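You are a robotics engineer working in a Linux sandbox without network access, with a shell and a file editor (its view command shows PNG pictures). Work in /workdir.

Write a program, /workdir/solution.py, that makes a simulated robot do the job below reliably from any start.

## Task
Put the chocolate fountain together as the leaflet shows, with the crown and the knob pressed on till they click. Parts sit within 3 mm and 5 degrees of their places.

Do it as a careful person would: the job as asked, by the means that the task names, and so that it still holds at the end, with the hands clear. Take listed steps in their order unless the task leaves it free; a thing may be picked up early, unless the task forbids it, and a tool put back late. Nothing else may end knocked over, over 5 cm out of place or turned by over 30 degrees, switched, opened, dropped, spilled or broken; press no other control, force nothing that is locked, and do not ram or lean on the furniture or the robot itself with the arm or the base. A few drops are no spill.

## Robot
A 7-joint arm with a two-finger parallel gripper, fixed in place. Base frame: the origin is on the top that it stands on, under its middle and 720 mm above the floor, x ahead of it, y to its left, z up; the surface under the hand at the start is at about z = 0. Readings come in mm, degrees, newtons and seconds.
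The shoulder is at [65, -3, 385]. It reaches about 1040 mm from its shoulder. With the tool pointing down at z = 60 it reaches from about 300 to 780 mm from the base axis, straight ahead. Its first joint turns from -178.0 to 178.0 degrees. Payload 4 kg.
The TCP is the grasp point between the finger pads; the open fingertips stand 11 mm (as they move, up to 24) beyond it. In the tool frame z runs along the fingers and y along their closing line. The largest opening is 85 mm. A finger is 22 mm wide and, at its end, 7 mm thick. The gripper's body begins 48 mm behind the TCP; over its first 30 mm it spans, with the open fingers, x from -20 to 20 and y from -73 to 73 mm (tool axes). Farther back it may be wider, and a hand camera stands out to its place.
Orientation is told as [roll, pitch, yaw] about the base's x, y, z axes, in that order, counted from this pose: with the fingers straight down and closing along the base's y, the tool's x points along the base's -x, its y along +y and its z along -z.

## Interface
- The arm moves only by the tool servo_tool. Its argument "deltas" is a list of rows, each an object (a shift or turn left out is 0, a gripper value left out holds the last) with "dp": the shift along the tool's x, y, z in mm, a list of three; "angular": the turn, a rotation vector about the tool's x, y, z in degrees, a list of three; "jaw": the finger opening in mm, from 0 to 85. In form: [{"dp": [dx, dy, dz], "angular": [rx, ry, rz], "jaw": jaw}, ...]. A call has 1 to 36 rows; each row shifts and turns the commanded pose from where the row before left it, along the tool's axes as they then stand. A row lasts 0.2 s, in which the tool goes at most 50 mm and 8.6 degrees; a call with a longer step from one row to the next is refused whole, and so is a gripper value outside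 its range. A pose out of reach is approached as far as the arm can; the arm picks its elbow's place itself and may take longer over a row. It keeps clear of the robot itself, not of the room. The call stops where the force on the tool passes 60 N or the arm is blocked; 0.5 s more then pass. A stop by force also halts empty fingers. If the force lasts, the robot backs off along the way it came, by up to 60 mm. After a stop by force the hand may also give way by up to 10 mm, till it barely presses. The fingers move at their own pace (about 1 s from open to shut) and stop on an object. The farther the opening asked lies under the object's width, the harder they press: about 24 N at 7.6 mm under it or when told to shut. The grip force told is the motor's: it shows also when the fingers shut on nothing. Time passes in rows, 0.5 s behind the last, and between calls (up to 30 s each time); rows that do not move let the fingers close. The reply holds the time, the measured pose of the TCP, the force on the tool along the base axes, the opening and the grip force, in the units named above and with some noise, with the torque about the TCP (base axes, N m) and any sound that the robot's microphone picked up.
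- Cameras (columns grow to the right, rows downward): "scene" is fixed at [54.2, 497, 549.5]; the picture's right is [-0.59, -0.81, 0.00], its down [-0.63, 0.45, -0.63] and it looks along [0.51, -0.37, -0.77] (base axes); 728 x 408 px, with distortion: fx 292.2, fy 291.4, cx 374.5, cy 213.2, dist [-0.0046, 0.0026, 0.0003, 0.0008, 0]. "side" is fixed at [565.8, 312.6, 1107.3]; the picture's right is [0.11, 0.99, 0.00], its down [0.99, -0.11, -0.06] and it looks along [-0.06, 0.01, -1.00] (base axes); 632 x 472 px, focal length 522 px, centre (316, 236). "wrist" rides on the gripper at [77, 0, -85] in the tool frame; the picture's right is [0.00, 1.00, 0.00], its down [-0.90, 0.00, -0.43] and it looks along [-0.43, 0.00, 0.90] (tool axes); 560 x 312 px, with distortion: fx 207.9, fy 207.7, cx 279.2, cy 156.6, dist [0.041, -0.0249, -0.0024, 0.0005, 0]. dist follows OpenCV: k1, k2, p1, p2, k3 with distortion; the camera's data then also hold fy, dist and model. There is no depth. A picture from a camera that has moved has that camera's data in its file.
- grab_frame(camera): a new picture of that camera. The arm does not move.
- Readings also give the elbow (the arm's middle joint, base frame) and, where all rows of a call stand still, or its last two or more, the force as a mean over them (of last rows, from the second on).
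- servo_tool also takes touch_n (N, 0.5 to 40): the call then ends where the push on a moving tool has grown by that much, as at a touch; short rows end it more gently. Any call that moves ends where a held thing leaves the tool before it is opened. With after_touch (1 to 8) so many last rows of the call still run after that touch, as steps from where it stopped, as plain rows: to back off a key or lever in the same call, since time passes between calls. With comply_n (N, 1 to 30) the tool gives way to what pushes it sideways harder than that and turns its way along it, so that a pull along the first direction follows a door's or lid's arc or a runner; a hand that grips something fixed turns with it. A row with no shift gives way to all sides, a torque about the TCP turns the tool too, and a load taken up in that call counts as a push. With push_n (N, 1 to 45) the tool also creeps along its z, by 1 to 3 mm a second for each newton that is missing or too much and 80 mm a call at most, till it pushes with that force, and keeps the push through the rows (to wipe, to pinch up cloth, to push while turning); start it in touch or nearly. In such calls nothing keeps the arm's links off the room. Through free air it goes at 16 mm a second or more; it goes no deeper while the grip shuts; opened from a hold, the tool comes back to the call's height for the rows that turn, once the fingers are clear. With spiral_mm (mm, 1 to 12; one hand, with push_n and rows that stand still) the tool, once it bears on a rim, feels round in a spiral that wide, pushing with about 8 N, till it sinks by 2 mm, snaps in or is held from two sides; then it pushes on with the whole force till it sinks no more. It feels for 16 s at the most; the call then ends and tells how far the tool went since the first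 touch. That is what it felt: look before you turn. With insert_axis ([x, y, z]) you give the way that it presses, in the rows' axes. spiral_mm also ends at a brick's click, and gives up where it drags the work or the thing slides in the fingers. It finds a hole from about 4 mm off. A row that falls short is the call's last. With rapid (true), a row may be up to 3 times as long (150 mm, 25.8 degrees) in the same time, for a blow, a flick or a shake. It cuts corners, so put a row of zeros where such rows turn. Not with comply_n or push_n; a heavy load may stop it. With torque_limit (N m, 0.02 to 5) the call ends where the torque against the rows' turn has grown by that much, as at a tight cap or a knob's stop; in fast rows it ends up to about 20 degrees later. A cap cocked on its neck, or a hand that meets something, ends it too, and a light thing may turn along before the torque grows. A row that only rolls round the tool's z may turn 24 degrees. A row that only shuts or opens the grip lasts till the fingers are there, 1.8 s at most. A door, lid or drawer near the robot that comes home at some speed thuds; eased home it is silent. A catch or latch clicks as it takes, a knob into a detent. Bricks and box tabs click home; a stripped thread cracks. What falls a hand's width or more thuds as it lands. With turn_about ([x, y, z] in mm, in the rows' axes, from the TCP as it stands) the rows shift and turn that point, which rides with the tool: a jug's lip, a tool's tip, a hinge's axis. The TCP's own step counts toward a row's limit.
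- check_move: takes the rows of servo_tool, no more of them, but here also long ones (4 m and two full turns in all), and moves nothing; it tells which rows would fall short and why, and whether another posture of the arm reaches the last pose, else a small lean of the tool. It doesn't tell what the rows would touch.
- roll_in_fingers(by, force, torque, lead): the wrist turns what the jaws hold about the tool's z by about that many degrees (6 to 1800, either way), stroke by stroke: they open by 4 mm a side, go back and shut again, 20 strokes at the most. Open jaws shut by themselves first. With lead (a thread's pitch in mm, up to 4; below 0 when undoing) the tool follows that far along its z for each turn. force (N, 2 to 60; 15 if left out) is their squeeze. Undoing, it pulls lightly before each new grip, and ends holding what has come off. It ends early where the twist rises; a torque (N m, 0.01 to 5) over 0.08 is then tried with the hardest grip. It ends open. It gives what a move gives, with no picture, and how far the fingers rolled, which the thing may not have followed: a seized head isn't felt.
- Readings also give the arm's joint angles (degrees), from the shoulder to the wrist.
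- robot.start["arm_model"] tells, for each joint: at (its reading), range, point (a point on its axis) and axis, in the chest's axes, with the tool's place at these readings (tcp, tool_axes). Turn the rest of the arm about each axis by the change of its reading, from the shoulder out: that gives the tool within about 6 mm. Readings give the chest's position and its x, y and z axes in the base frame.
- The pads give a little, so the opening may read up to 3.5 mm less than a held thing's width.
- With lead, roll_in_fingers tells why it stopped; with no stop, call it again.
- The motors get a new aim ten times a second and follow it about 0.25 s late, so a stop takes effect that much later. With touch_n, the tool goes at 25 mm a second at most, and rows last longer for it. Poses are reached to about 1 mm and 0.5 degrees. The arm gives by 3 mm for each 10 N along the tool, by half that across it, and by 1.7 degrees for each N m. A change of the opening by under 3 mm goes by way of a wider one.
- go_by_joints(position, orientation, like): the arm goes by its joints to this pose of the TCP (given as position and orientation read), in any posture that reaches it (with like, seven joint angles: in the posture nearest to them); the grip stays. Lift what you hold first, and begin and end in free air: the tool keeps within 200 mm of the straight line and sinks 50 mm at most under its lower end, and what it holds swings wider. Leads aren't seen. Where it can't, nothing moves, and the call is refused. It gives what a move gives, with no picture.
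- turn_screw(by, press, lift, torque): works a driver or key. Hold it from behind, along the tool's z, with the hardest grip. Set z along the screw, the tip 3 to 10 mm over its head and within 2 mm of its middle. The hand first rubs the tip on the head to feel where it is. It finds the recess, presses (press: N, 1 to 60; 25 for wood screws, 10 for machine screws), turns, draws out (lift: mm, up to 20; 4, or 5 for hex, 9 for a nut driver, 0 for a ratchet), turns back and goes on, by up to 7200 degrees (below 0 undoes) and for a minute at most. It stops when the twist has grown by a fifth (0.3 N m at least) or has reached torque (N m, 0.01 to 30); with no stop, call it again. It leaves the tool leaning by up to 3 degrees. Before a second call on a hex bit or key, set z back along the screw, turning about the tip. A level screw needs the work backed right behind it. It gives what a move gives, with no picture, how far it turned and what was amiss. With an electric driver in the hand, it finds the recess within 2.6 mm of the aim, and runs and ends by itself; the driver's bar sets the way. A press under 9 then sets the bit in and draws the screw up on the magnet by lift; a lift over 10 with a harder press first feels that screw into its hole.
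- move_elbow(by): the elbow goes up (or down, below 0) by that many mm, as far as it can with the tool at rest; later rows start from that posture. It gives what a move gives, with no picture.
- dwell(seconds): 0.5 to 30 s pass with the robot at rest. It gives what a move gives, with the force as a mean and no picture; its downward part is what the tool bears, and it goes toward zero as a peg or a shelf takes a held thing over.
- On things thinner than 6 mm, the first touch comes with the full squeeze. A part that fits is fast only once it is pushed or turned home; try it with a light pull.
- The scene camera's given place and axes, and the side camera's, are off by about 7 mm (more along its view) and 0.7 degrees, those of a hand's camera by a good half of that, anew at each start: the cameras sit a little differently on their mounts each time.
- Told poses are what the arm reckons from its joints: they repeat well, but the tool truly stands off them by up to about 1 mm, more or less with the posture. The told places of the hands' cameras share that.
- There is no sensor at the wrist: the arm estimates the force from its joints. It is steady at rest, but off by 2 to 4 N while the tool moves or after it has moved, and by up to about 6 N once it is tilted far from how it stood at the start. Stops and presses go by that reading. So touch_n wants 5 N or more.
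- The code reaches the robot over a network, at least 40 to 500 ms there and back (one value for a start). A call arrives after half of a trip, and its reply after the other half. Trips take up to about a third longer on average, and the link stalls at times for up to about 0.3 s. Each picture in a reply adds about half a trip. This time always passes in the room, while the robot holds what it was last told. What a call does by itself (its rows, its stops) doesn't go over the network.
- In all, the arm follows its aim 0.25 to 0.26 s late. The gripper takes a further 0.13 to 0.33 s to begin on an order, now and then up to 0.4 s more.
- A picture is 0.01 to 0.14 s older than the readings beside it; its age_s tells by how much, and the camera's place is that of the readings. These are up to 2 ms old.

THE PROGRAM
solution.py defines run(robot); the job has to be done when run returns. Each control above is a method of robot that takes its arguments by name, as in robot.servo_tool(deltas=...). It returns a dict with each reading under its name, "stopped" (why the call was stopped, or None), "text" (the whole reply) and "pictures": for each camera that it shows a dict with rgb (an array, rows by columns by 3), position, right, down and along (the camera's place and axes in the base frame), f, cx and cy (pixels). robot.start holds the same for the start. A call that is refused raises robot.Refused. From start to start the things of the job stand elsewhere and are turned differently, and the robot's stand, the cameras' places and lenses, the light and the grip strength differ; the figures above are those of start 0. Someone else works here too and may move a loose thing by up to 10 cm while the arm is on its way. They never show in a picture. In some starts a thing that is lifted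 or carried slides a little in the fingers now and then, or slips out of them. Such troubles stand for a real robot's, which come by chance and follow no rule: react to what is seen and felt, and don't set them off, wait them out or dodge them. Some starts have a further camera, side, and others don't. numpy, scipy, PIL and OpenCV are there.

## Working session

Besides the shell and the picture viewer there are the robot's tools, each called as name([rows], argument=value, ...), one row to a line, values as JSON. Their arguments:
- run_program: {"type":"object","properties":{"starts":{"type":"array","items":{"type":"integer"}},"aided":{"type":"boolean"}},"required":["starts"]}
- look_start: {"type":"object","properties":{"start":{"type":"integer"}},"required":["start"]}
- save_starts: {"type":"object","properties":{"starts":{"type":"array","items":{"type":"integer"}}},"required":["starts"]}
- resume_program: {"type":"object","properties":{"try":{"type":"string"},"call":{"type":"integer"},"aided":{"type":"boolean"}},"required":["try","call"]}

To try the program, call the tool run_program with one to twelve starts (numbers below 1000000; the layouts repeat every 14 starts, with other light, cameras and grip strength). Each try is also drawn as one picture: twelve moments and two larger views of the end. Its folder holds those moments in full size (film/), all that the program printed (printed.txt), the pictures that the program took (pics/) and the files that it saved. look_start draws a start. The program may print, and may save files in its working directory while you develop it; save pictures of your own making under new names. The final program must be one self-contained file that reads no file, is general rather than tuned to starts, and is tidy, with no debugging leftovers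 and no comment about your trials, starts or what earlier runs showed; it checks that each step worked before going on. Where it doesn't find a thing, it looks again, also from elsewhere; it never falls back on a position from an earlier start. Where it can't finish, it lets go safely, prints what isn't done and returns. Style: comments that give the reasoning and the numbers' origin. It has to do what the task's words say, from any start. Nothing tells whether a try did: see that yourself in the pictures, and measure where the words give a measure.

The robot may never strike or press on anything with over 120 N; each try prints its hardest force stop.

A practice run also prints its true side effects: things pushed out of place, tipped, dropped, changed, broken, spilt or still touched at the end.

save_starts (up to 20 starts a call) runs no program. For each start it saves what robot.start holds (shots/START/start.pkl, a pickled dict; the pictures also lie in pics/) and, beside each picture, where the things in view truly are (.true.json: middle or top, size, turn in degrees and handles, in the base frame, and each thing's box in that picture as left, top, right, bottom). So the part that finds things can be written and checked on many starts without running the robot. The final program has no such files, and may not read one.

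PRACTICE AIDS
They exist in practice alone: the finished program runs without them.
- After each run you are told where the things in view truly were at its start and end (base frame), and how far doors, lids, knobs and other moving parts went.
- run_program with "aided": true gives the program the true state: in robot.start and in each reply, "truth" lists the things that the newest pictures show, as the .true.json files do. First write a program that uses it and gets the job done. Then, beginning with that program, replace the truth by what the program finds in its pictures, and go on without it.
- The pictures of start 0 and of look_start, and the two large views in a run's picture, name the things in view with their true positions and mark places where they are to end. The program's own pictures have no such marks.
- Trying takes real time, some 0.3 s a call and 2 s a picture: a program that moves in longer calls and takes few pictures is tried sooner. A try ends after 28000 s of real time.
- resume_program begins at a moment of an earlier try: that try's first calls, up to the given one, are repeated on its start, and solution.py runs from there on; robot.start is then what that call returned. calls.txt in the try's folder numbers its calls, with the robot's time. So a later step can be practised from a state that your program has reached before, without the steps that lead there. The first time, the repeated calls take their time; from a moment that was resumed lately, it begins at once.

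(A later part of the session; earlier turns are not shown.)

```bash
cd /workdir && cat src/p1_geom.py src/p3_vision.py src/p3z_shapes.py src/p4_fit.py; cat dev/tail.py dev/build.sh
```

```text
from dataclasses import dataclass

import cv2
import numpy as np
from scipy.spatial.transform import Rotation

UP = np.array([0.0, 0.0, 1.0])


class Pose:
    """A place p and the axes R (as columns) of a frame."""

    def __init__(self, p, R=np.eye(3)):
        self.p, self.R = np.array(p, float), np.array(R, float)

    def __call__(self, points):
        return np.asarray(points, float) @ self.R.T + self.p

    def __mul__(self, other):
        return Pose(self(other.p), self.R @ other.R)

    def inverse(self):
        return Pose(-self.p @ self.R, self.R.T)

    def shifted(self, by):
        return Pose(self.p + by, self.R)

    def turned(self, by, about=None):
        """Turned by a rotation vector (degrees, outer axes) about a point, or about its own place."""
        about = self.p if about is None else about
        return Pose(about + turn(by) @ (self.p - about), turn(by) @ self.R)

    @property
    def axis(self):
        return self.R[:, 2]


def turn(vector):
    return Rotation.from_rotvec(np.array(vector, float), degrees=True).as_matrix()


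def turn_between(a, b):
    """The shortest turn (rotation vector, degrees) that brings the unit vector a onto b."""
    normal = np.cross(a, b)
    return normal * angle_between(a, b) / max(np.linalg.norm(normal), 1e-9)


def angle_between(a, b):
    return np.degrees(np.arctan2(np.linalg.norm(np.cross(a, b)), a @ b))


def tilt_of(pose):
    return angle_between(pose.axis, UP)


def heading(azimuth):
    return np.array([np.cos(np.radians(azimuth)), np.sin(np.radians(azimuth)), 0.0])


def azimuth_of(vector):
    return np.degrees(np.arctan2(vector[1], vector[0]))


def wrap(angle, period=360):
    return (angle + period / 2) % period - period / 2


def flat_distance(a, b):
    return np.linalg.norm((np.asarray(a) - b)[..., :2], axis=-1)


def fingertip(width):
    """How far the fingertips stand beyond the TCP: they swing on 57 mm links, from 11 (open) to 24."""
    return 24 - 57 + np.sqrt(57 ** 2 - (width / 2 - 6) ** 2)


def finger_blocks(width):
    """Corner points (tool frame) of convex blocks that enclose the fingers and the palm."""
    y, z = width / 2, fingertip(width)
    outlines = [(11, [(y, z), (y + 7.5, z), (y + 14, z - 38), (y, z - 38)]),
                (19.5, [(y + 1, z - 42), (y + 10, z - 37), (y + 20, z - 48), (22, -80), (6, -74)]),
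                (13, [(y + 2, z - 38), (y + 14, z - 38), (y + 32, z - 48), (70, -85), (20, -85)]),
                (30, [(0, -63), (30, -63), (30, -90), (0, -90)])]
    return [np.array([(a * half, side * y, z) for y, z in outline for a in (-1, 1)])
            for half, outline in outlines for side in (-1, 1)]


def turn_from(a, b):
    """The turn (rotation vector, degrees, outer axes) that brings the axes a onto b."""
    return Rotation.from_matrix(b @ a.T).as_rotvec(degrees=True)


class Picture:
    """One picture of the wrist camera; `mount` is that camera's error on the hand (3 shifts, 3 turns)."""

    def __init__(self, data, tool, width, mount):
        self.tool, self.width = tool, width
        u, _, vt = np.linalg.svd(np.array([data['right'], data['down'], data['along']], float).T)
        self.told = Pose(data['position'], u @ vt)
        self.focal = np.array([data['f'], data.get('fy', data['f'])])
        self.centre = np.array([data['cx'], data['cy']])
        self.dist = np.array(data.get('dist', np.zeros(5)), float)
        rgb = cv2.GaussianBlur(data['rgb'].astype(np.float32), (0, 0), 0.6)
        self.rgb = rgb / np.median(rgb)  # so that bright and dim rooms look alike
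        # Each pixel's edge, as a vector at twice the edge's angle (so that its sign doesn't count).
        gx, gy = (cv2.Sobel(self.rgb, -1, *order) / 8 for order in ((1, 0), (0, 1)))
        power = np.sum(gx * gx + gy * gy, 2) + (0.05 * (self.rgb.mean(2) + 0.3)) ** 2
        self.grain = np.dstack([np.sum(gx * gx - gy * gy, 2), np.sum(2 * gx * gy, 2)]) / power[..., None]
        self.grain = cv2.GaussianBlur(self.grain, (0, 0), 0.7)
        self.set_mount(mount)

    def set_mount(self, mount):
        self.camera = self.told * Pose(mount[:3], turn(mount[3:]))
        self.free = np.zeros(self.rgb.shape[:2], np.uint8)
        self.free[4:-4, 4:-4] = 1
        for block in finger_blocks(self.width):
            hull = cv2.convexHull(self.project(self.tool(block), distort=False).astype(np.int32))
            cv2.fillConvexPoly(self.free, hull, 0)
        self.free = cv2.erode(self.free, np.ones((4, 4), np.uint8))

    def project(self, points, camera=None, distort=True):
        q = (camera or self.camera).inverse()(points)
        xy = q[..., :2] / np.maximum(q[..., 2:], 1.0)
        if distort:
            k1, k2, p1, p2, k3 = self.dist
            x, y = xy[..., 0], xy[..., 1]
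            r2 = np.minimum(x * x + y * y, 2.6)  # the lens model holds only out to the picture's corners
            gain = 1 + r2 * (k1 + r2 * (k2 + r2 * k3))
            near = r2 < 2.6
            xy = np.stack([x * gain + near * (2 * p1 * x * y + p2 * (r2 + 2 * x * x)),
                           y * gain + near * (2 * p2 * x * y + p1 * (r2 + 2 * y * y))], -1)
        return np.clip(xy * self.focal + self.centre, -3000, 3000)

    def sample(self, layer, uv, mode=cv2.INTER_LINEAR):
        uv = np.asarray(uv, np.float32)
        rows = uv.reshape(len(uv), -1, 2)
        return cv2.remap(layer, rows, None, mode).reshape(uv.shape[:-1] + layer.shape[2:])

    def shows(self, uv):
        return self.sample(self.free, uv, cv2.INTER_NEAREST) > 0


class Shape:
    """A part that is round about its z axis, with the origin in the middle of its underside.

    section: (radius, height) corners of its cut, which hides what lies behind it.
    rings: (radius, height) of the circles that show as edges.
    sides: pairs of such corners; the cone between them shows as a silhouette.
    """

    def __init__(self, section, rings, sides=()):
        self.section = np.array(section, float)
        self.section[:, 1] += 1e-3 * np.arange(len(section))  # so that no face is exactly flat
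        self.rings, self.sides = rings, sides
        self.radius, self.height = np.max(section, axis=0)
        self.middle = UP * self.height / 2
        corners = [np.linspace(a, b, int(np.hypot(*(b - a)) / 14) + 2) for a, b in zip(self.section, self.section[1:])]
        self.skin = np.array([r * heading(a) + z * UP for r, z in np.concatenate(corners) for a in range(0, 360, 30)])

    def distance(self, points):
        """About how far the nearest of these points (own frame) is from the part, with its hollows filled."""
        r, z = self.section.T
        beyond = np.maximum(np.hypot(points[:, :1], points[:, 1:2]) - r, points[:, 2:] - z)
        return np.maximum(beyond, -points[:, 2:]).min()

    def hides(self, points, eye):
        """Which points (own frame) lie behind the part: each ray to the eye is cut with each cone."""
        ray = eye - points
        ray /= np.linalg.norm(ray, axis=1, keepdims=True)
        (r0, z0), (r1, z1) = self.section[:-1].T, self.section[1:].T
        slope = (r1 - r0) / (z1 - z0)
        at, grow = r0 + slope * (points[:, 2:] - z0), slope * ray[:, 2:]
        a = np.sum(ray[:, :2] ** 2, 1)[:, None] - grow ** 2
        b = np.sum(ray[:, :2] * points[:, :2], 1)[:, None] - at * grow
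        c = np.sum(points[:, :2] ** 2, 1)[:, None] - at ** 2
        hidden = np.zeros(len(points), bool)
        with np.errstate(all='ignore'):
            for sign in (-1, 1):
                t = (-b + sign * np.sqrt(b * b - a * c)) / a
                along = (points[:, 2:] + t * ray[:, 2:] - z0) / (z1 - z0)
                hidden |= np.any((t > 1.5) & (along >= 0) & (along <= 1), axis=1)
        return hidden

    def edges(self, eye):
        """Points on the edges as seen from the eye (own frame), their directions, and which edge each is on."""
        spacing = np.linalg.norm(eye - self.middle) / 70  # about 3 pixels
        points, tangents = [], []
        for r, z in self.rings:
            a = np.linspace(0, 2 * np.pi, int(np.clip(2 * np.pi * r / spacing, 16, 90)), endpoint=False)
            points.append(np.c_[r * np.cos(a), r * np.sin(a), z + 0 * a])
            tangents.append(np.c_[-np.sin(a), np.cos(a), 0 * a])
        for (r0, z0), (r1, z1) in self.sides:
            # The rays graze the cone where its radius, continued to the eye's height, is the eye's foot.
            graze = (r0 + (r1 - r0) * (eye[2] - z0) / (z1 - z0)) / max(np.hypot(eye[0], eye[1]), 1e-6)
            line = np.zeros((0, 6))
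            for sign in (-1, 1) if abs(graze) < 0.95 else ():
                out = heading(azimuth_of(eye) + sign * np.degrees(np.arccos(graze)))
                a, b = r0 * out + z0 * UP, r1 * out + z1 * UP
                seen = np.linalg.norm(np.cross(b - a, eye - a)) / np.linalg.norm(eye - a)
                s = np.linspace(0, 1, int(seen / spacing) + 3)[1:-1, None]
                line = np.r_[line, np.c_[a + s * (b - a), 0 * s + (b - a) / np.linalg.norm(b - a)]]
            points.append(line[:, :3])
            tangents.append(line[:, 3:])
        label = np.repeat(np.arange(len(points)), [len(p) for p in points])
        return np.concatenate(points), np.concatenate(tangents), label


class Base(Shape):
    """The motor housing, and the console that stands out from it along its x: a box with rounded edges."""

    FRONT, SIDE, TOP, ROUND = 137.3, 35.5, 29.7, 8.0

    def distance(self, points):
        x, y, z = points.T
        return min(super().distance(points), np.max([-x, x - self.FRONT, abs(y) - self.SIDE, z - self.TOP], 0).min())

    def edges(self, eye):
        points, tangents, label = super().edges(eye)
        x, y = self.FRONT - self.ROUND, self.SIDE - self.ROUND
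        for z, up in ((self.TOP - self.ROUND, UP), (self.ROUND, -UP)):
            for a, b, out in (((78, y, z), (x, y, z), heading(90)), ((78, -y, z), (x, -y, z), heading(-90)),
                              ((x, -y, z), (x, y, z), heading(0))):
                a, b = np.array(a), np.array(b)
                normal = np.cross(b - a, eye - a)
                normal *= np.sign(normal @ out) / np.linalg.norm(normal)
                if normal @ up > 0:  # the rays graze this edge's rounding
                    s = np.linspace(0.05, 0.95, 20)[:, None]
                    points = np.r_[points, a + s * (b - a) + self.ROUND * normal]
                    tangents = np.r_[tangents, 0 * s + (b - a) / np.linalg.norm(b - a)]
                    label = np.r_[label, np.full(len(s), -1)]
        return points, tangents, label


class Trace:
    """A part's visible edge points in one picture, and the picture's edges along the normal of each."""

    STEP = 0.5  # pixels

    def __init__(self, shape, pose, picture, reach, others=()):
        self.picture = picture
        points, tangents, label = shape.edges(pose.inverse()(picture.camera.p))
        uv = picture.project(pose(points))
        along = picture.project(pose(points + 0.1 * tangents)) - uv
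        seen = ~shape.hides(points, pose.inverse()(picture.camera.p))
        whole = max(seen.sum(), 1)
        seen &= picture.shows(uv)
        for body, at in others:
            seen &= ~body.hides(at.inverse()(pose(points)), at.inverse()(picture.camera.p))
        self.share = seen.sum() / whole
        along = along[seen] / np.maximum(np.linalg.norm(along[seen], axis=1, keepdims=True), 1e-9)
        self.points, self.label, self.uv = points[seen], label[seen], uv[seen]
        self.normal = along[:, ::-1] * [1, -1]
        self.offsets = np.arange(-np.ceil(reach) - 2, np.ceil(reach) + 2.1, self.STEP)
        self.strength = np.zeros((len(self.uv), len(self.offsets)))
        if len(self.uv):
            grid = (self.uv[:, None, None] + self.offsets[:, None, None] * self.normal[:, None, None]
                    + np.array([-1.5, 0, 1.5])[:, None] * along[:, None, None])
            tone = picture.sample(picture.rgb, grid, cv2.INTER_CUBIC)
            across = np.linalg.norm(np.gradient(tone.mean(2), self.STEP, axis=1), axis=2)
            lengthwise = np.linalg.norm(tone[:, :, 2] - tone[:, :, 0], axis=2) / 3
            self.strength = across * picture.shows(grid[:, :, 1])
            grain = 0.035 * (tone.mean((2, 3)) + 0.3)
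            # An edge counts as far as it stands out from the grain and runs the right way.
            self.merit = self.strength ** 2 / (self.strength ** 2 + (3 * lengthwise) ** 2 + grain ** 2)
            self.peak = np.zeros_like(self.strength, bool)
            s = self.strength
            self.peak[:, 1:-1] = (s[:, 1:-1] > s[:, :-2]) & (s[:, 1:-1] >= s[:, 2:]) & (s[:, :-2] * s[:, 2:] > 0)
        else:
            self.merit, self.peak = self.strength, self.strength > 0

    def shift(self, pose, camera=None):
        """How far (pixels) each point lies along its normal when the part has this pose."""
        return np.sum((self.picture.project(pose(self.points), camera) - self.uv) * self.normal, 1)

    def match(self, shift, spread):
        """For each point the best edge near its shifted place: the edge's offset and its merit."""
        score = self.peak * self.merit * np.exp(-0.5 * ((self.offsets - shift[:, None]) / spread) ** 2)
        rows, k = np.arange(len(score)), np.clip(score.argmax(1), 1, len(self.offsets) - 2)
        a, b, c = (self.strength[rows, k + d] for d in (-1, 0, 1))
        fine = np.clip(0.5 * (c - a) / np.maximum(2 * b - a - c, 1e-9), -0.5, 0.5)
        return self.offsets[k] + fine * self.STEP, self.merit[rows, k] * (score[rows, k] > 0.003)


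def tier(rim, collar):
    bore = collar - 3.45
    return Shape([(bore, 0), (rim, 0), (rim - 1.5, 3), (0.4 * collar + 0.6 * rim, 11), (collar, 16), (collar, 25), (bore, 25), (bore, 16)],
                 [(rim, -0.3), (rim - 0.9, 3.4), (collar, 25), (bore, 25)])


SHAPES = {
    'base': Base([(74, 0), (74, 6), (71, 8), (67, 53), (66, 59), (7.7, 59), (7.7, 70), (4, 71), (4, 85), (0, 85)],
                  [(66.05, 59), (67.1, 53.6)]),
    'basin': Shape([(8, 0), (62, 0), (76, 12), (86.5, 35.8), (83.2, 35.8), (74, 14), (60, 4), (13, 4), (13, 11), (8, 11), (8, 0)],
                   [(86.5, 35.8), (83.1, 35.9), (7.8, 11.4)]),
    'auger': Shape([(0, 0), (8.5, 0), (8.5, 16), (11, 18), (11, 128), (5, 130), (5, 165.5), (0, 165.5)],
                   [(4.3, 165.6), (8.8, 0)], [((5.1, 136), (5.1, 165)), ((12, 20), (12, 126)), ((9, 0), (9, 14))]),
    'tower': Shape([(13.5, 0), (27, 0), (27, 49), (24.5, 51), (24.5, 77), (22, 79), (22, 105), (19.5, 107), (19.5, 133), (17, 135), (16.55, 164.8), (13.45, 164.8), (13.5, 0)],
                   [(16.55, 164.8), (13.45, 164.8), (19.3, 133.5), (21.85, 105.5), (24.4, 77.5), (27.1, 48.8), (27, -0.3)],
                   [((16.9, 135), (16.9, 165)), ((19.4, 107), (19.4, 133)), ((21.9, 79), (21.9, 105)), ((24.4, 51), (24.4, 77)), ((26.9, 0), (26.9, 49))]),
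    'largest tier': tier(62, 27.9), 'large tier': tier(53, 25.4), 'small tier': tier(44, 22.9), 'smallest tier': tier(35, 20.4),
    'crown': Shape([(17.5, 0), (20, 0), (20, 12), (26.8, 23.8), (24.3, 24), (15.8, 13), (13.5, 13), (13.5, 8), (17.5, 8), (17.5, 0)],
< truncated lines 302-333 >
...0, 0, 0.0, []
        traces, slopes = trace(q, 0)
        if not traces:
            return
        # Reflections make false edges, so the pose is first sought among random tries, in narrowing rounds.
        spread = max(np.percentile(np.linalg.norm(s, axis=1), 80) for s in slopes)
        tries = np.random.default_rng(0).normal(size=(min(60 * 3 ** (len(q) - 1), 2000), len(q)))
        tries[0], scale = 0, 1.0
        while scale * spread > 0.6:
            traces, slopes = trace(q, min(2.5 * scale * spread + 1, 30))
            score = -1.0 * np.sum((q + scale * tries) ** 2, 1)
            for t, slope in zip(traces, slopes):
                width = max(0.2 * scale * spread, 0.7)
                blur = np.exp(-0.5 * ((t.offsets - t.offsets[:, None]) / width) ** 2)
                merit = np.max((t.merit * t.peak)[:, :, None] * blur, axis=1)
                k = np.rint((scale * tries @ slope.T - t.offsets[0]) / t.STEP).astype(int)
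                score += merit[np.arange(len(merit)), np.clip(k, 0, len(t.offsets) - 1)].sum(1)
            q, scale = q + scale * tries[score.argmax()], scale * 0.45
        # Then by least squares on the nearest edges, with less and less weight for those that stay off.
        for tolerance in (1.2, 0.8, 0.6, 0.5):
            traces, slopes = trace(q, 2)
            normal, pull = np.eye(len(q)), -q
            for t, slope in zip(traces, slopes):
                offset, merit = t.match(np.zeros(len(slope)), 1.5 * tolerance)
                weight = merit / (1 + (offset / tolerance) ** 2) ** 2 / EDGE_NOISE ** 2
                normal, pull = normal + slope.T * weight @ slope, pull + slope.T @ (weight * offset)
            q = q + np.linalg.solve(normal, pull)
        self.pose = place(q)
        self.traces, _ = trace(q, 2)
        if self.traces:
            offset, merit = np.concatenate([t.match(np.zeros(len(t.uv)), 0.8) for t in self.traces], 1)
            self.quality, self.count = np.mean(merit * np.exp(-0.5 * (offset / 0.7) ** 2)), len(merit)
            self.share = max(t.share for t in self.traces)

    def weakest(self):
        """The quality among the edges that run one way, for the worst way. A table's edge fits one way only."""
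        ways = np.array([heading(a)[:2] for a in range(0, 180, 30)]).T
        hits, weights = 0, 1
        for t in self.traces:
            offset, merit = t.match(np.zeros(len(t.uv)), 0.8)
            weight = (t.normal @ ways) ** 8
            hits, weights = hits + (merit * np.exp(-0.5 * (offset / 0.7) ** 2)) @ weight, weights + weight.sum(0)
        return np.min(hits / weights)


EDGE_NOISE = 0.8  # pixels; more than a single edge scatters, because neighbouring points err alike


def scan(shape, rest, pictures, low, high, slack=0):
    """Likely poses, best first, of a shape that lies like `rest` anywhere in the rectangle from low to high.

    Every 2 mm the outline is laid over each picture's edges. It is worked out afresh only for each 40 mm tile.
    """
    tiles = np.ceil((np.array(high) - low) / 40).astype(int)
    within = np.stack(np.meshgrid(*[np.arange(-19, 20, 2)] * 2, indexing='ij'), -1)
    total, weight = np.zeros(tiles * 20), np.zeros(tiles * 20)
    for picture in pictures:
        score, share = np.zeros(total.shape, np.float32), np.zeros(total.shape, np.float32)
        for i, j in np.ndindex(*tiles):
            pose = rest.shifted([low[0] + 40 * i + 20, low[1] + 40 * j + 20, 0])
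            middle = pose(shape.middle)
            if np.linalg.norm(middle - picture.camera.p) > 520 or angle_between(middle - picture.camera.p, picture.camera.axis) > 55:
                continue
            eye = pose.inverse()(picture.camera.p)
            points, tangents, label = shape.edges(eye)
            keep = np.flatnonzero((label >= 0) & ~shape.hides(points, eye))
            keep = keep[::len(keep) // 70 + 1]
            points = pose(points[keep])
            uv = picture.project(points)
            du, dv = (picture.project(points + 0.1 * tangents[keep] @ pose.R.T) - uv).T
            wanted = np.c_[dv * dv - du * du, -2 * du * dv] / np.maximum(du * du + dv * dv, 1e-12)[:, None]
            slope = np.stack([picture.project(points + d) - picture.project(points - d) for d in np.eye(3)[:2]]) / 2
            uv = uv + np.tensordot(within, slope, 1)
            seen = picture.shows(uv)
            tile = np.s_[20 * i:20 * i + 20, 20 * j:20 * j + 20]
            score[tile] = np.mean(np.sum(picture.sample(picture.grain, uv) * wanted, -1) * seen, -1)
            share[tile] = seen.mean(-1)
        total += cv2.dilate(score, np.ones((slack + 1, slack + 1), np.uint8))
        weight += share
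    score = cv2.GaussianBlur(total / (weight + 0.4), (0, 0), 0.3 * slack + 0.3)
    peaks = np.argwhere((score == cv2.dilate(score, np.ones((9, 9), np.uint8))) & (score > 0.05))
    peaks = peaks[np.argsort(-score[tuple(peaks.T)])]
    return [(score[i, j], rest.shifted([low[0] + 2 * i + 1, low[1] + 2 * j + 1, 0])) for i, j in peaks]


def calibrate(sightings, pictures, mount):
    """The camera's error on the hand, such that each part stands at one place in all pictures of it.

    sightings: for each part its shape and its pose; they are given back with the poses corrected.
    """
    traces = []
    for k, (shape, pose) in enumerate(sightings):
        for picture in pictures:
            fit = Fit(shape, pose, [picture], freedom((4, 4, 3)))
            if fit.quality > 0.42 and fit.share > 0.6:
                traces.append((k, fit.traces[0]))
    poses = [pose for _, pose in sightings]
    matches = [t.match(np.zeros(len(t.uv)), 0.8) for _, t in traces]
    size = 6 + 2 * len(poses)
    prior = np.r_[1 / np.array([4, 4, 5, 0.4, 0.4, 0.4]) ** 2, np.full(size - 6, 1e-3)]  # as the task states it
    for tolerance in (8, 4, 2, 1, 0.7, 0.7):
        normal, pull = np.diag(prior), -prior * np.r_[mount, np.zeros(size - 6)]
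        for (k, t), (offset, merit) in zip(traces, matches):
            camera = t.picture.told * Pose(mount[:3], turn(mount[3:]))
            shift = t.shift(poses[k], camera)
            slope = np.zeros((len(shift), size))
            for i, d in enumerate(np.eye(6) * 0.01):
                slope[:, i] = (t.shift(poses[k], camera * Pose(d[:3], turn(d[3:]))) - shift) / 0.01
            for i, d in enumerate(np.eye(3)[:2] * 0.01):
                slope[:, 6 + 2 * k + i] = (t.shift(poses[k].shifted(d), camera) - shift) / 0.01
            weight = merit / (1 + ((offset - shift) / tolerance) ** 2) ** 2 / EDGE_NOISE ** 2
            normal, pull = normal + slope.T * weight @ slope, pull + slope.T @ (weight * (offset - shift))
        step = np.linalg.solve(normal, pull)
        mount = mount + step[:6]
        poses = [pose.shifted([*d, 0]) for pose, d in zip(poses, step[6:].reshape(-1, 2))]
    return mount, [(shape, pose) for (shape, _), pose in zip(sightings, poses)]


def brightness(shape, pose, picture):
    """How much whiter a part is than what lies round it: the ratio in their darkest colour."""
    eye = pose.inverse()(picture.camera.p)
    across = np.cross(UP, eye) / max(np.hypot(eye[0], eye[1]), 1e-6)
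    middle = np.linspace(0.3, 1, 12)[:, None] * shape.height * UP
    levels = []
    for offsets in (np.array([-2, 0, 2]), np.array([-1, 1]) * (shape.radius + 6)):
        uv = picture.project(pose(middle[:, None] + offsets[:, None] * across)).reshape(-1, 2)
        levels.append(picture.sample(picture.rgb, uv)[picture.shows(uv)].min(1))
    return np.percentile(levels[0], 25) / np.median(levels[1]) if min(map(len, levels)) > 3 else 0.0


def darkness(shape, pose, picture):
    """How light a part is in its brightest colour, as a share of the picture's usual level."""
    uv = picture.project(pose(shape.skin[~shape.hides(shape.skin, pose.inverse()(picture.camera.p))]))
    levels = picture.sample(picture.rgb, uv)[picture.shows(uv)].max(1)
    return np.median(levels) if len(levels) > 3 else 1.0


def board_turn(pictures, near):
    """The direction of the blue board's sides (degrees, -45 to 45), from its outline seen from above."""
    grid = near + np.stack([*np.meshgrid(*[np.arange(-300, 300, 2.0)] * 2, indexing='ij'), np.zeros((300, 300))], -1)
    votes = np.zeros(grid.shape[:2])
    for picture in pictures:
        uv = picture.project(grid)
        red, green, blue = picture.sample(picture.rgb, uv).transpose(2, 0, 1)
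        votes += picture.shows(uv) * np.where((blue > 1.4 * red) & (blue > 1.15 * green), 1, -1)
    mask = cv2.morphologyEx((votes > 0).astype(np.uint8), cv2.MORPH_OPEN, np.ones((5, 5), np.uint8))
    outlines, _ = cv2.findContours(mask, cv2.RETR_EXTERNAL, cv2.CHAIN_APPROX_NONE)
    if not outlines:
        return 0.0
    return wrap(-cv2.minAreaRect(max(outlines, key=cv2.contourArea))[2], 90)


def best_views(shape, pose, pictures):
    """The one or two pictures that show a part at that pose largest and most completely."""
    worth = [Trace(shape, pose, p, 0).share ** 2 / np.linalg.norm(pose.p - p.camera.p) for p in pictures]
    return [pictures[k] for k in np.argsort(worth)[::-1][:2] if worth[k] > 0.6 * max(worth) > 0]


def console_edges(base, pictures):
    """How much edge the pictures show along the outline of the console, for this pose of the base."""
    traces = [Trace(SHAPES['base'], base, picture, 4) for picture in pictures]
    return sum(np.sum((t.merit * t.peak)[t.label < 0].max(1, initial=0)) for t in traces)


# ---- development logging
import pickle as _pk, time as _tm, traceback as _tb
_LOG = open('log.txt', 'w'); _S = {'truth': {}, 'n': 0, 'pics': 0, 't': 0, 'meta': [], 'last': {}}
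_TN = {'base':'chocolate fountain base','basin':'fountain basin','auger':'fountain auger','tower':'fountain tower','largest tier':'largest fountain tier','large tier':'large fountain tier','small tier':'small fountain tier','smallest tier':'smallest fountain tier','crown':'fountain crown','knob':'control knob'}
def _log(*a): print(*a, file=_LOG, flush=True)
def _v(x, k=1): return '[' + ' '.join(f'{a:.{k}f}' for a in np.ravel(x)) + ']'
def _ps(p): return 'None' if not p else _v(p.p) + ' tilt' + _v(np.degrees(p.axis[:2]))
def _tr(n):
    t = _S['truth'].get(_TN[n])
    if not t: return ''
    c = np.array(t['centre'], float)
    if n == 'base': c -= 32 * heading(t['yaw'] - 90)
    return f" TRUE{_v(c[:2])} z{t['foot_top_z']} yaw{t['yaw'] - 90} tilt{t['tilt']}"
class _Rob:
    def __init__(s, r): s._r = r; s.start = r.start; s.Refused = r.Refused
    def __getattr__(s, k):
        f = getattr(s._r, k)
        def g(**kw):
            _S['n'] += 1; r = f(**kw)
            if 'time_s' in r: _S['t'] = r['time_s']
            if 'position' in r: _S['last'] = r
            if k == 'grab_frame': _S['truth'] = {t['name']: t for t in r.get('truth') or []}
            if r.get('heard'): _log('      HEARD', r['heard'])
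            if r.get('stopped') and 'changed by as much' not in r['stopped']: _log('      STOPPED', r['stopped'])
            return r
        return g
def _wrap(cls, name, after=None, before=None):
    f = getattr(cls, name)
    def g(self, *a, **k):
        b = before(self, *a, **k) if before else None
        r = f(self, *a, **k)
        if after: after(self, r, b, *a, **k)
        return r
    setattr(cls, name, g)
def _step(s, r, b, shift, spin=np.zeros(3), **k):
    l = _S['last']
    _log(f"  #{_S['n']} t{_S['t']:.0f} step{_v(shift)} {k} p{_v(s.tool.p)} err{_v(s.tool.p - b.p - shift)} {_v(turn_from(turn(spin) @ b.R, s.tool.R))} F{_v(l['contact_force'], 0)} w{s.width}", (s.stopped or '')[:60], _v(l['joint angles'], 0) if np.linalg.norm(shift) > 100 else '')
_wrap(Arm, 'step', _step, lambda s, *a, **k: s.tool)
_wrap(Arm, 'grip', lambda s, r, b, o: _log(f"  #{_S['n']} grip {o} w{s.width} g{_S['last']['gripper_force']} moved{_v(s.tool.p - b.p)} F{_v(_S['last']['contact_force'], 0)}"), lambda s, o: s.tool)
def _look(s, r, b):
    r.n = _S['n']; _log(f"  #{_S['n']} LOOK")
    j = _S['job'].scene
    _S['meta'].append(dict(n=_S['n'], tool=(s.tool.p, s.tool.R), w=s.width, mount=s.mount, truth=list(_S['truth'].values()), held=j.held, in_hand=j.in_hand and (j.in_hand.p, j.in_hand.R), built=list(j.built), base=j.base and (j.base.p, j.base.R), loose={n: (p.p, p.R) for n, p in j.loose.items()}))
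    _pk.dump(_S['meta'], open('meta.pkl', 'wb'))
_wrap(Arm, 'look', _look)
_wrap(Arm, 'reaches', lambda s, r, b, p: r or _log('  NOT IN REACH'))
def _fit(s, r, b, shape, guess, pictures, ways, *a, **k):
    if _S.get('quiet'): return
    n = [n for n, x in SHAPES.items() if x is shape][0]
    _log(f"      fit {n} {[getattr(p, 'n', 0) for p in pictures]} q{s.quality:.2f} n{s.count} sh{max([t.share for t in s.traces] + [0]):.2f} {_ps(s.pose)} d{_v(s.pose.p - guess.p)}" + (f" yaw{azimuth_of(s.pose.R[:, 0]):.1f}" if n == 'base' else '') + _tr(n))
_wrap(Fit, '__init__', _fit)
def _q(v):
    _S['quiet'] = v
_wrap(Job, 'learn_mount', lambda s, r, b, *a: (_q(False), _log('MOUNT', _v(s.arm.mount, 2))), lambda *a: _q(True))
_wrap(Scene, 'candidates', lambda s, r, b, n, *a: (_q(False), _log('CANDIDATES', n, [f'{m:.2f} ' + _ps(p) for m, p in r], _tr(n))), lambda *a: _q(True))
_wrap(Job, 'pick_out', lambda s, r, b, n, *a: _log('PICKED', n, r, _ps(s.scene.loose.get(n)), _tr(n)))
_wrap(Job, 'press_home', None, lambda s, *a: _log('PRESS_HOME'))
_wrap(Job, 'fetch', lambda s, r, b, n: _log('TAKEN', n, 'az', s.taken_at, _ps(s.scene.in_hand)), lambda s, n: _log('FETCH', n))
_wrap(Job, 'look_for', None, lambda s, n, *a: (_log('LOOK_FOR', n), print('look_for', n, _S['n'])))
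_wrap(Job, 'inspect_fountain', None, lambda s: _log('INSPECT'))
_wrap(Job, 'put_back', None, lambda s: _log('PUT_BACK'))
_wrap(Trouble, '__init__', lambda s, r, b, m: _log('TROUBLE', m))
def _held(s, r, b, p):
    _log('   HELD', _v(s.in_hand.p), 'change', _v(s.in_hand.p - b.p), _v(turn_between(b.axis, s.in_hand.axis)))
    if np.linalg.norm(s.in_hand.p - b.p) > 2.5: _S.setdefault('gaps', []).append(f'(slid {np.linalg.norm(s.in_hand.p - b.p):.0f})')
_wrap(Scene, 'sight_held', _held, lambda s, p: s.in_hand)
def _lower(s, r, b, *a):
    c = s.scene
    _log('   GAP', round(r, 1), 'az', a[0], 'off', _v(a[1]), 'lateral', _v((s.arm.tool * c.in_hand).p[:2] - c.home(c.held).p[:2])); _S.setdefault('gaps', []).append(f'{c.held[0]}{r:.0f}')
_wrap(Job, 'lower', _lower)
_wrap(Job, '__init__', lambda s, r, b, *a: _S.update(job=s))
_run = run
def run(robot):
    t = _tm.time()
    try: _run(_Rob(robot))
    except Exception: _log(_tb.format_exc()); print(_tb.format_exc()[-600:])
    print(' '.join(_S.get('gaps', [])), f"| calls {_S['n']} sim {_S['t']:.0f}")
cd /workdir; cat $(ls src/p*.py | LC_ALL=C sort) > dev/final.py; if [ "$1" = final ]; then cp dev/final.py solution.py; else cat dev/final.py dev/tail.py > solution.py; fi; python3 -m pyflakes dev/final.py 2>/dev/null; python3 -c "import ast;ast.parse(open('solution.py').read())"; wc -l dev/final.py
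```

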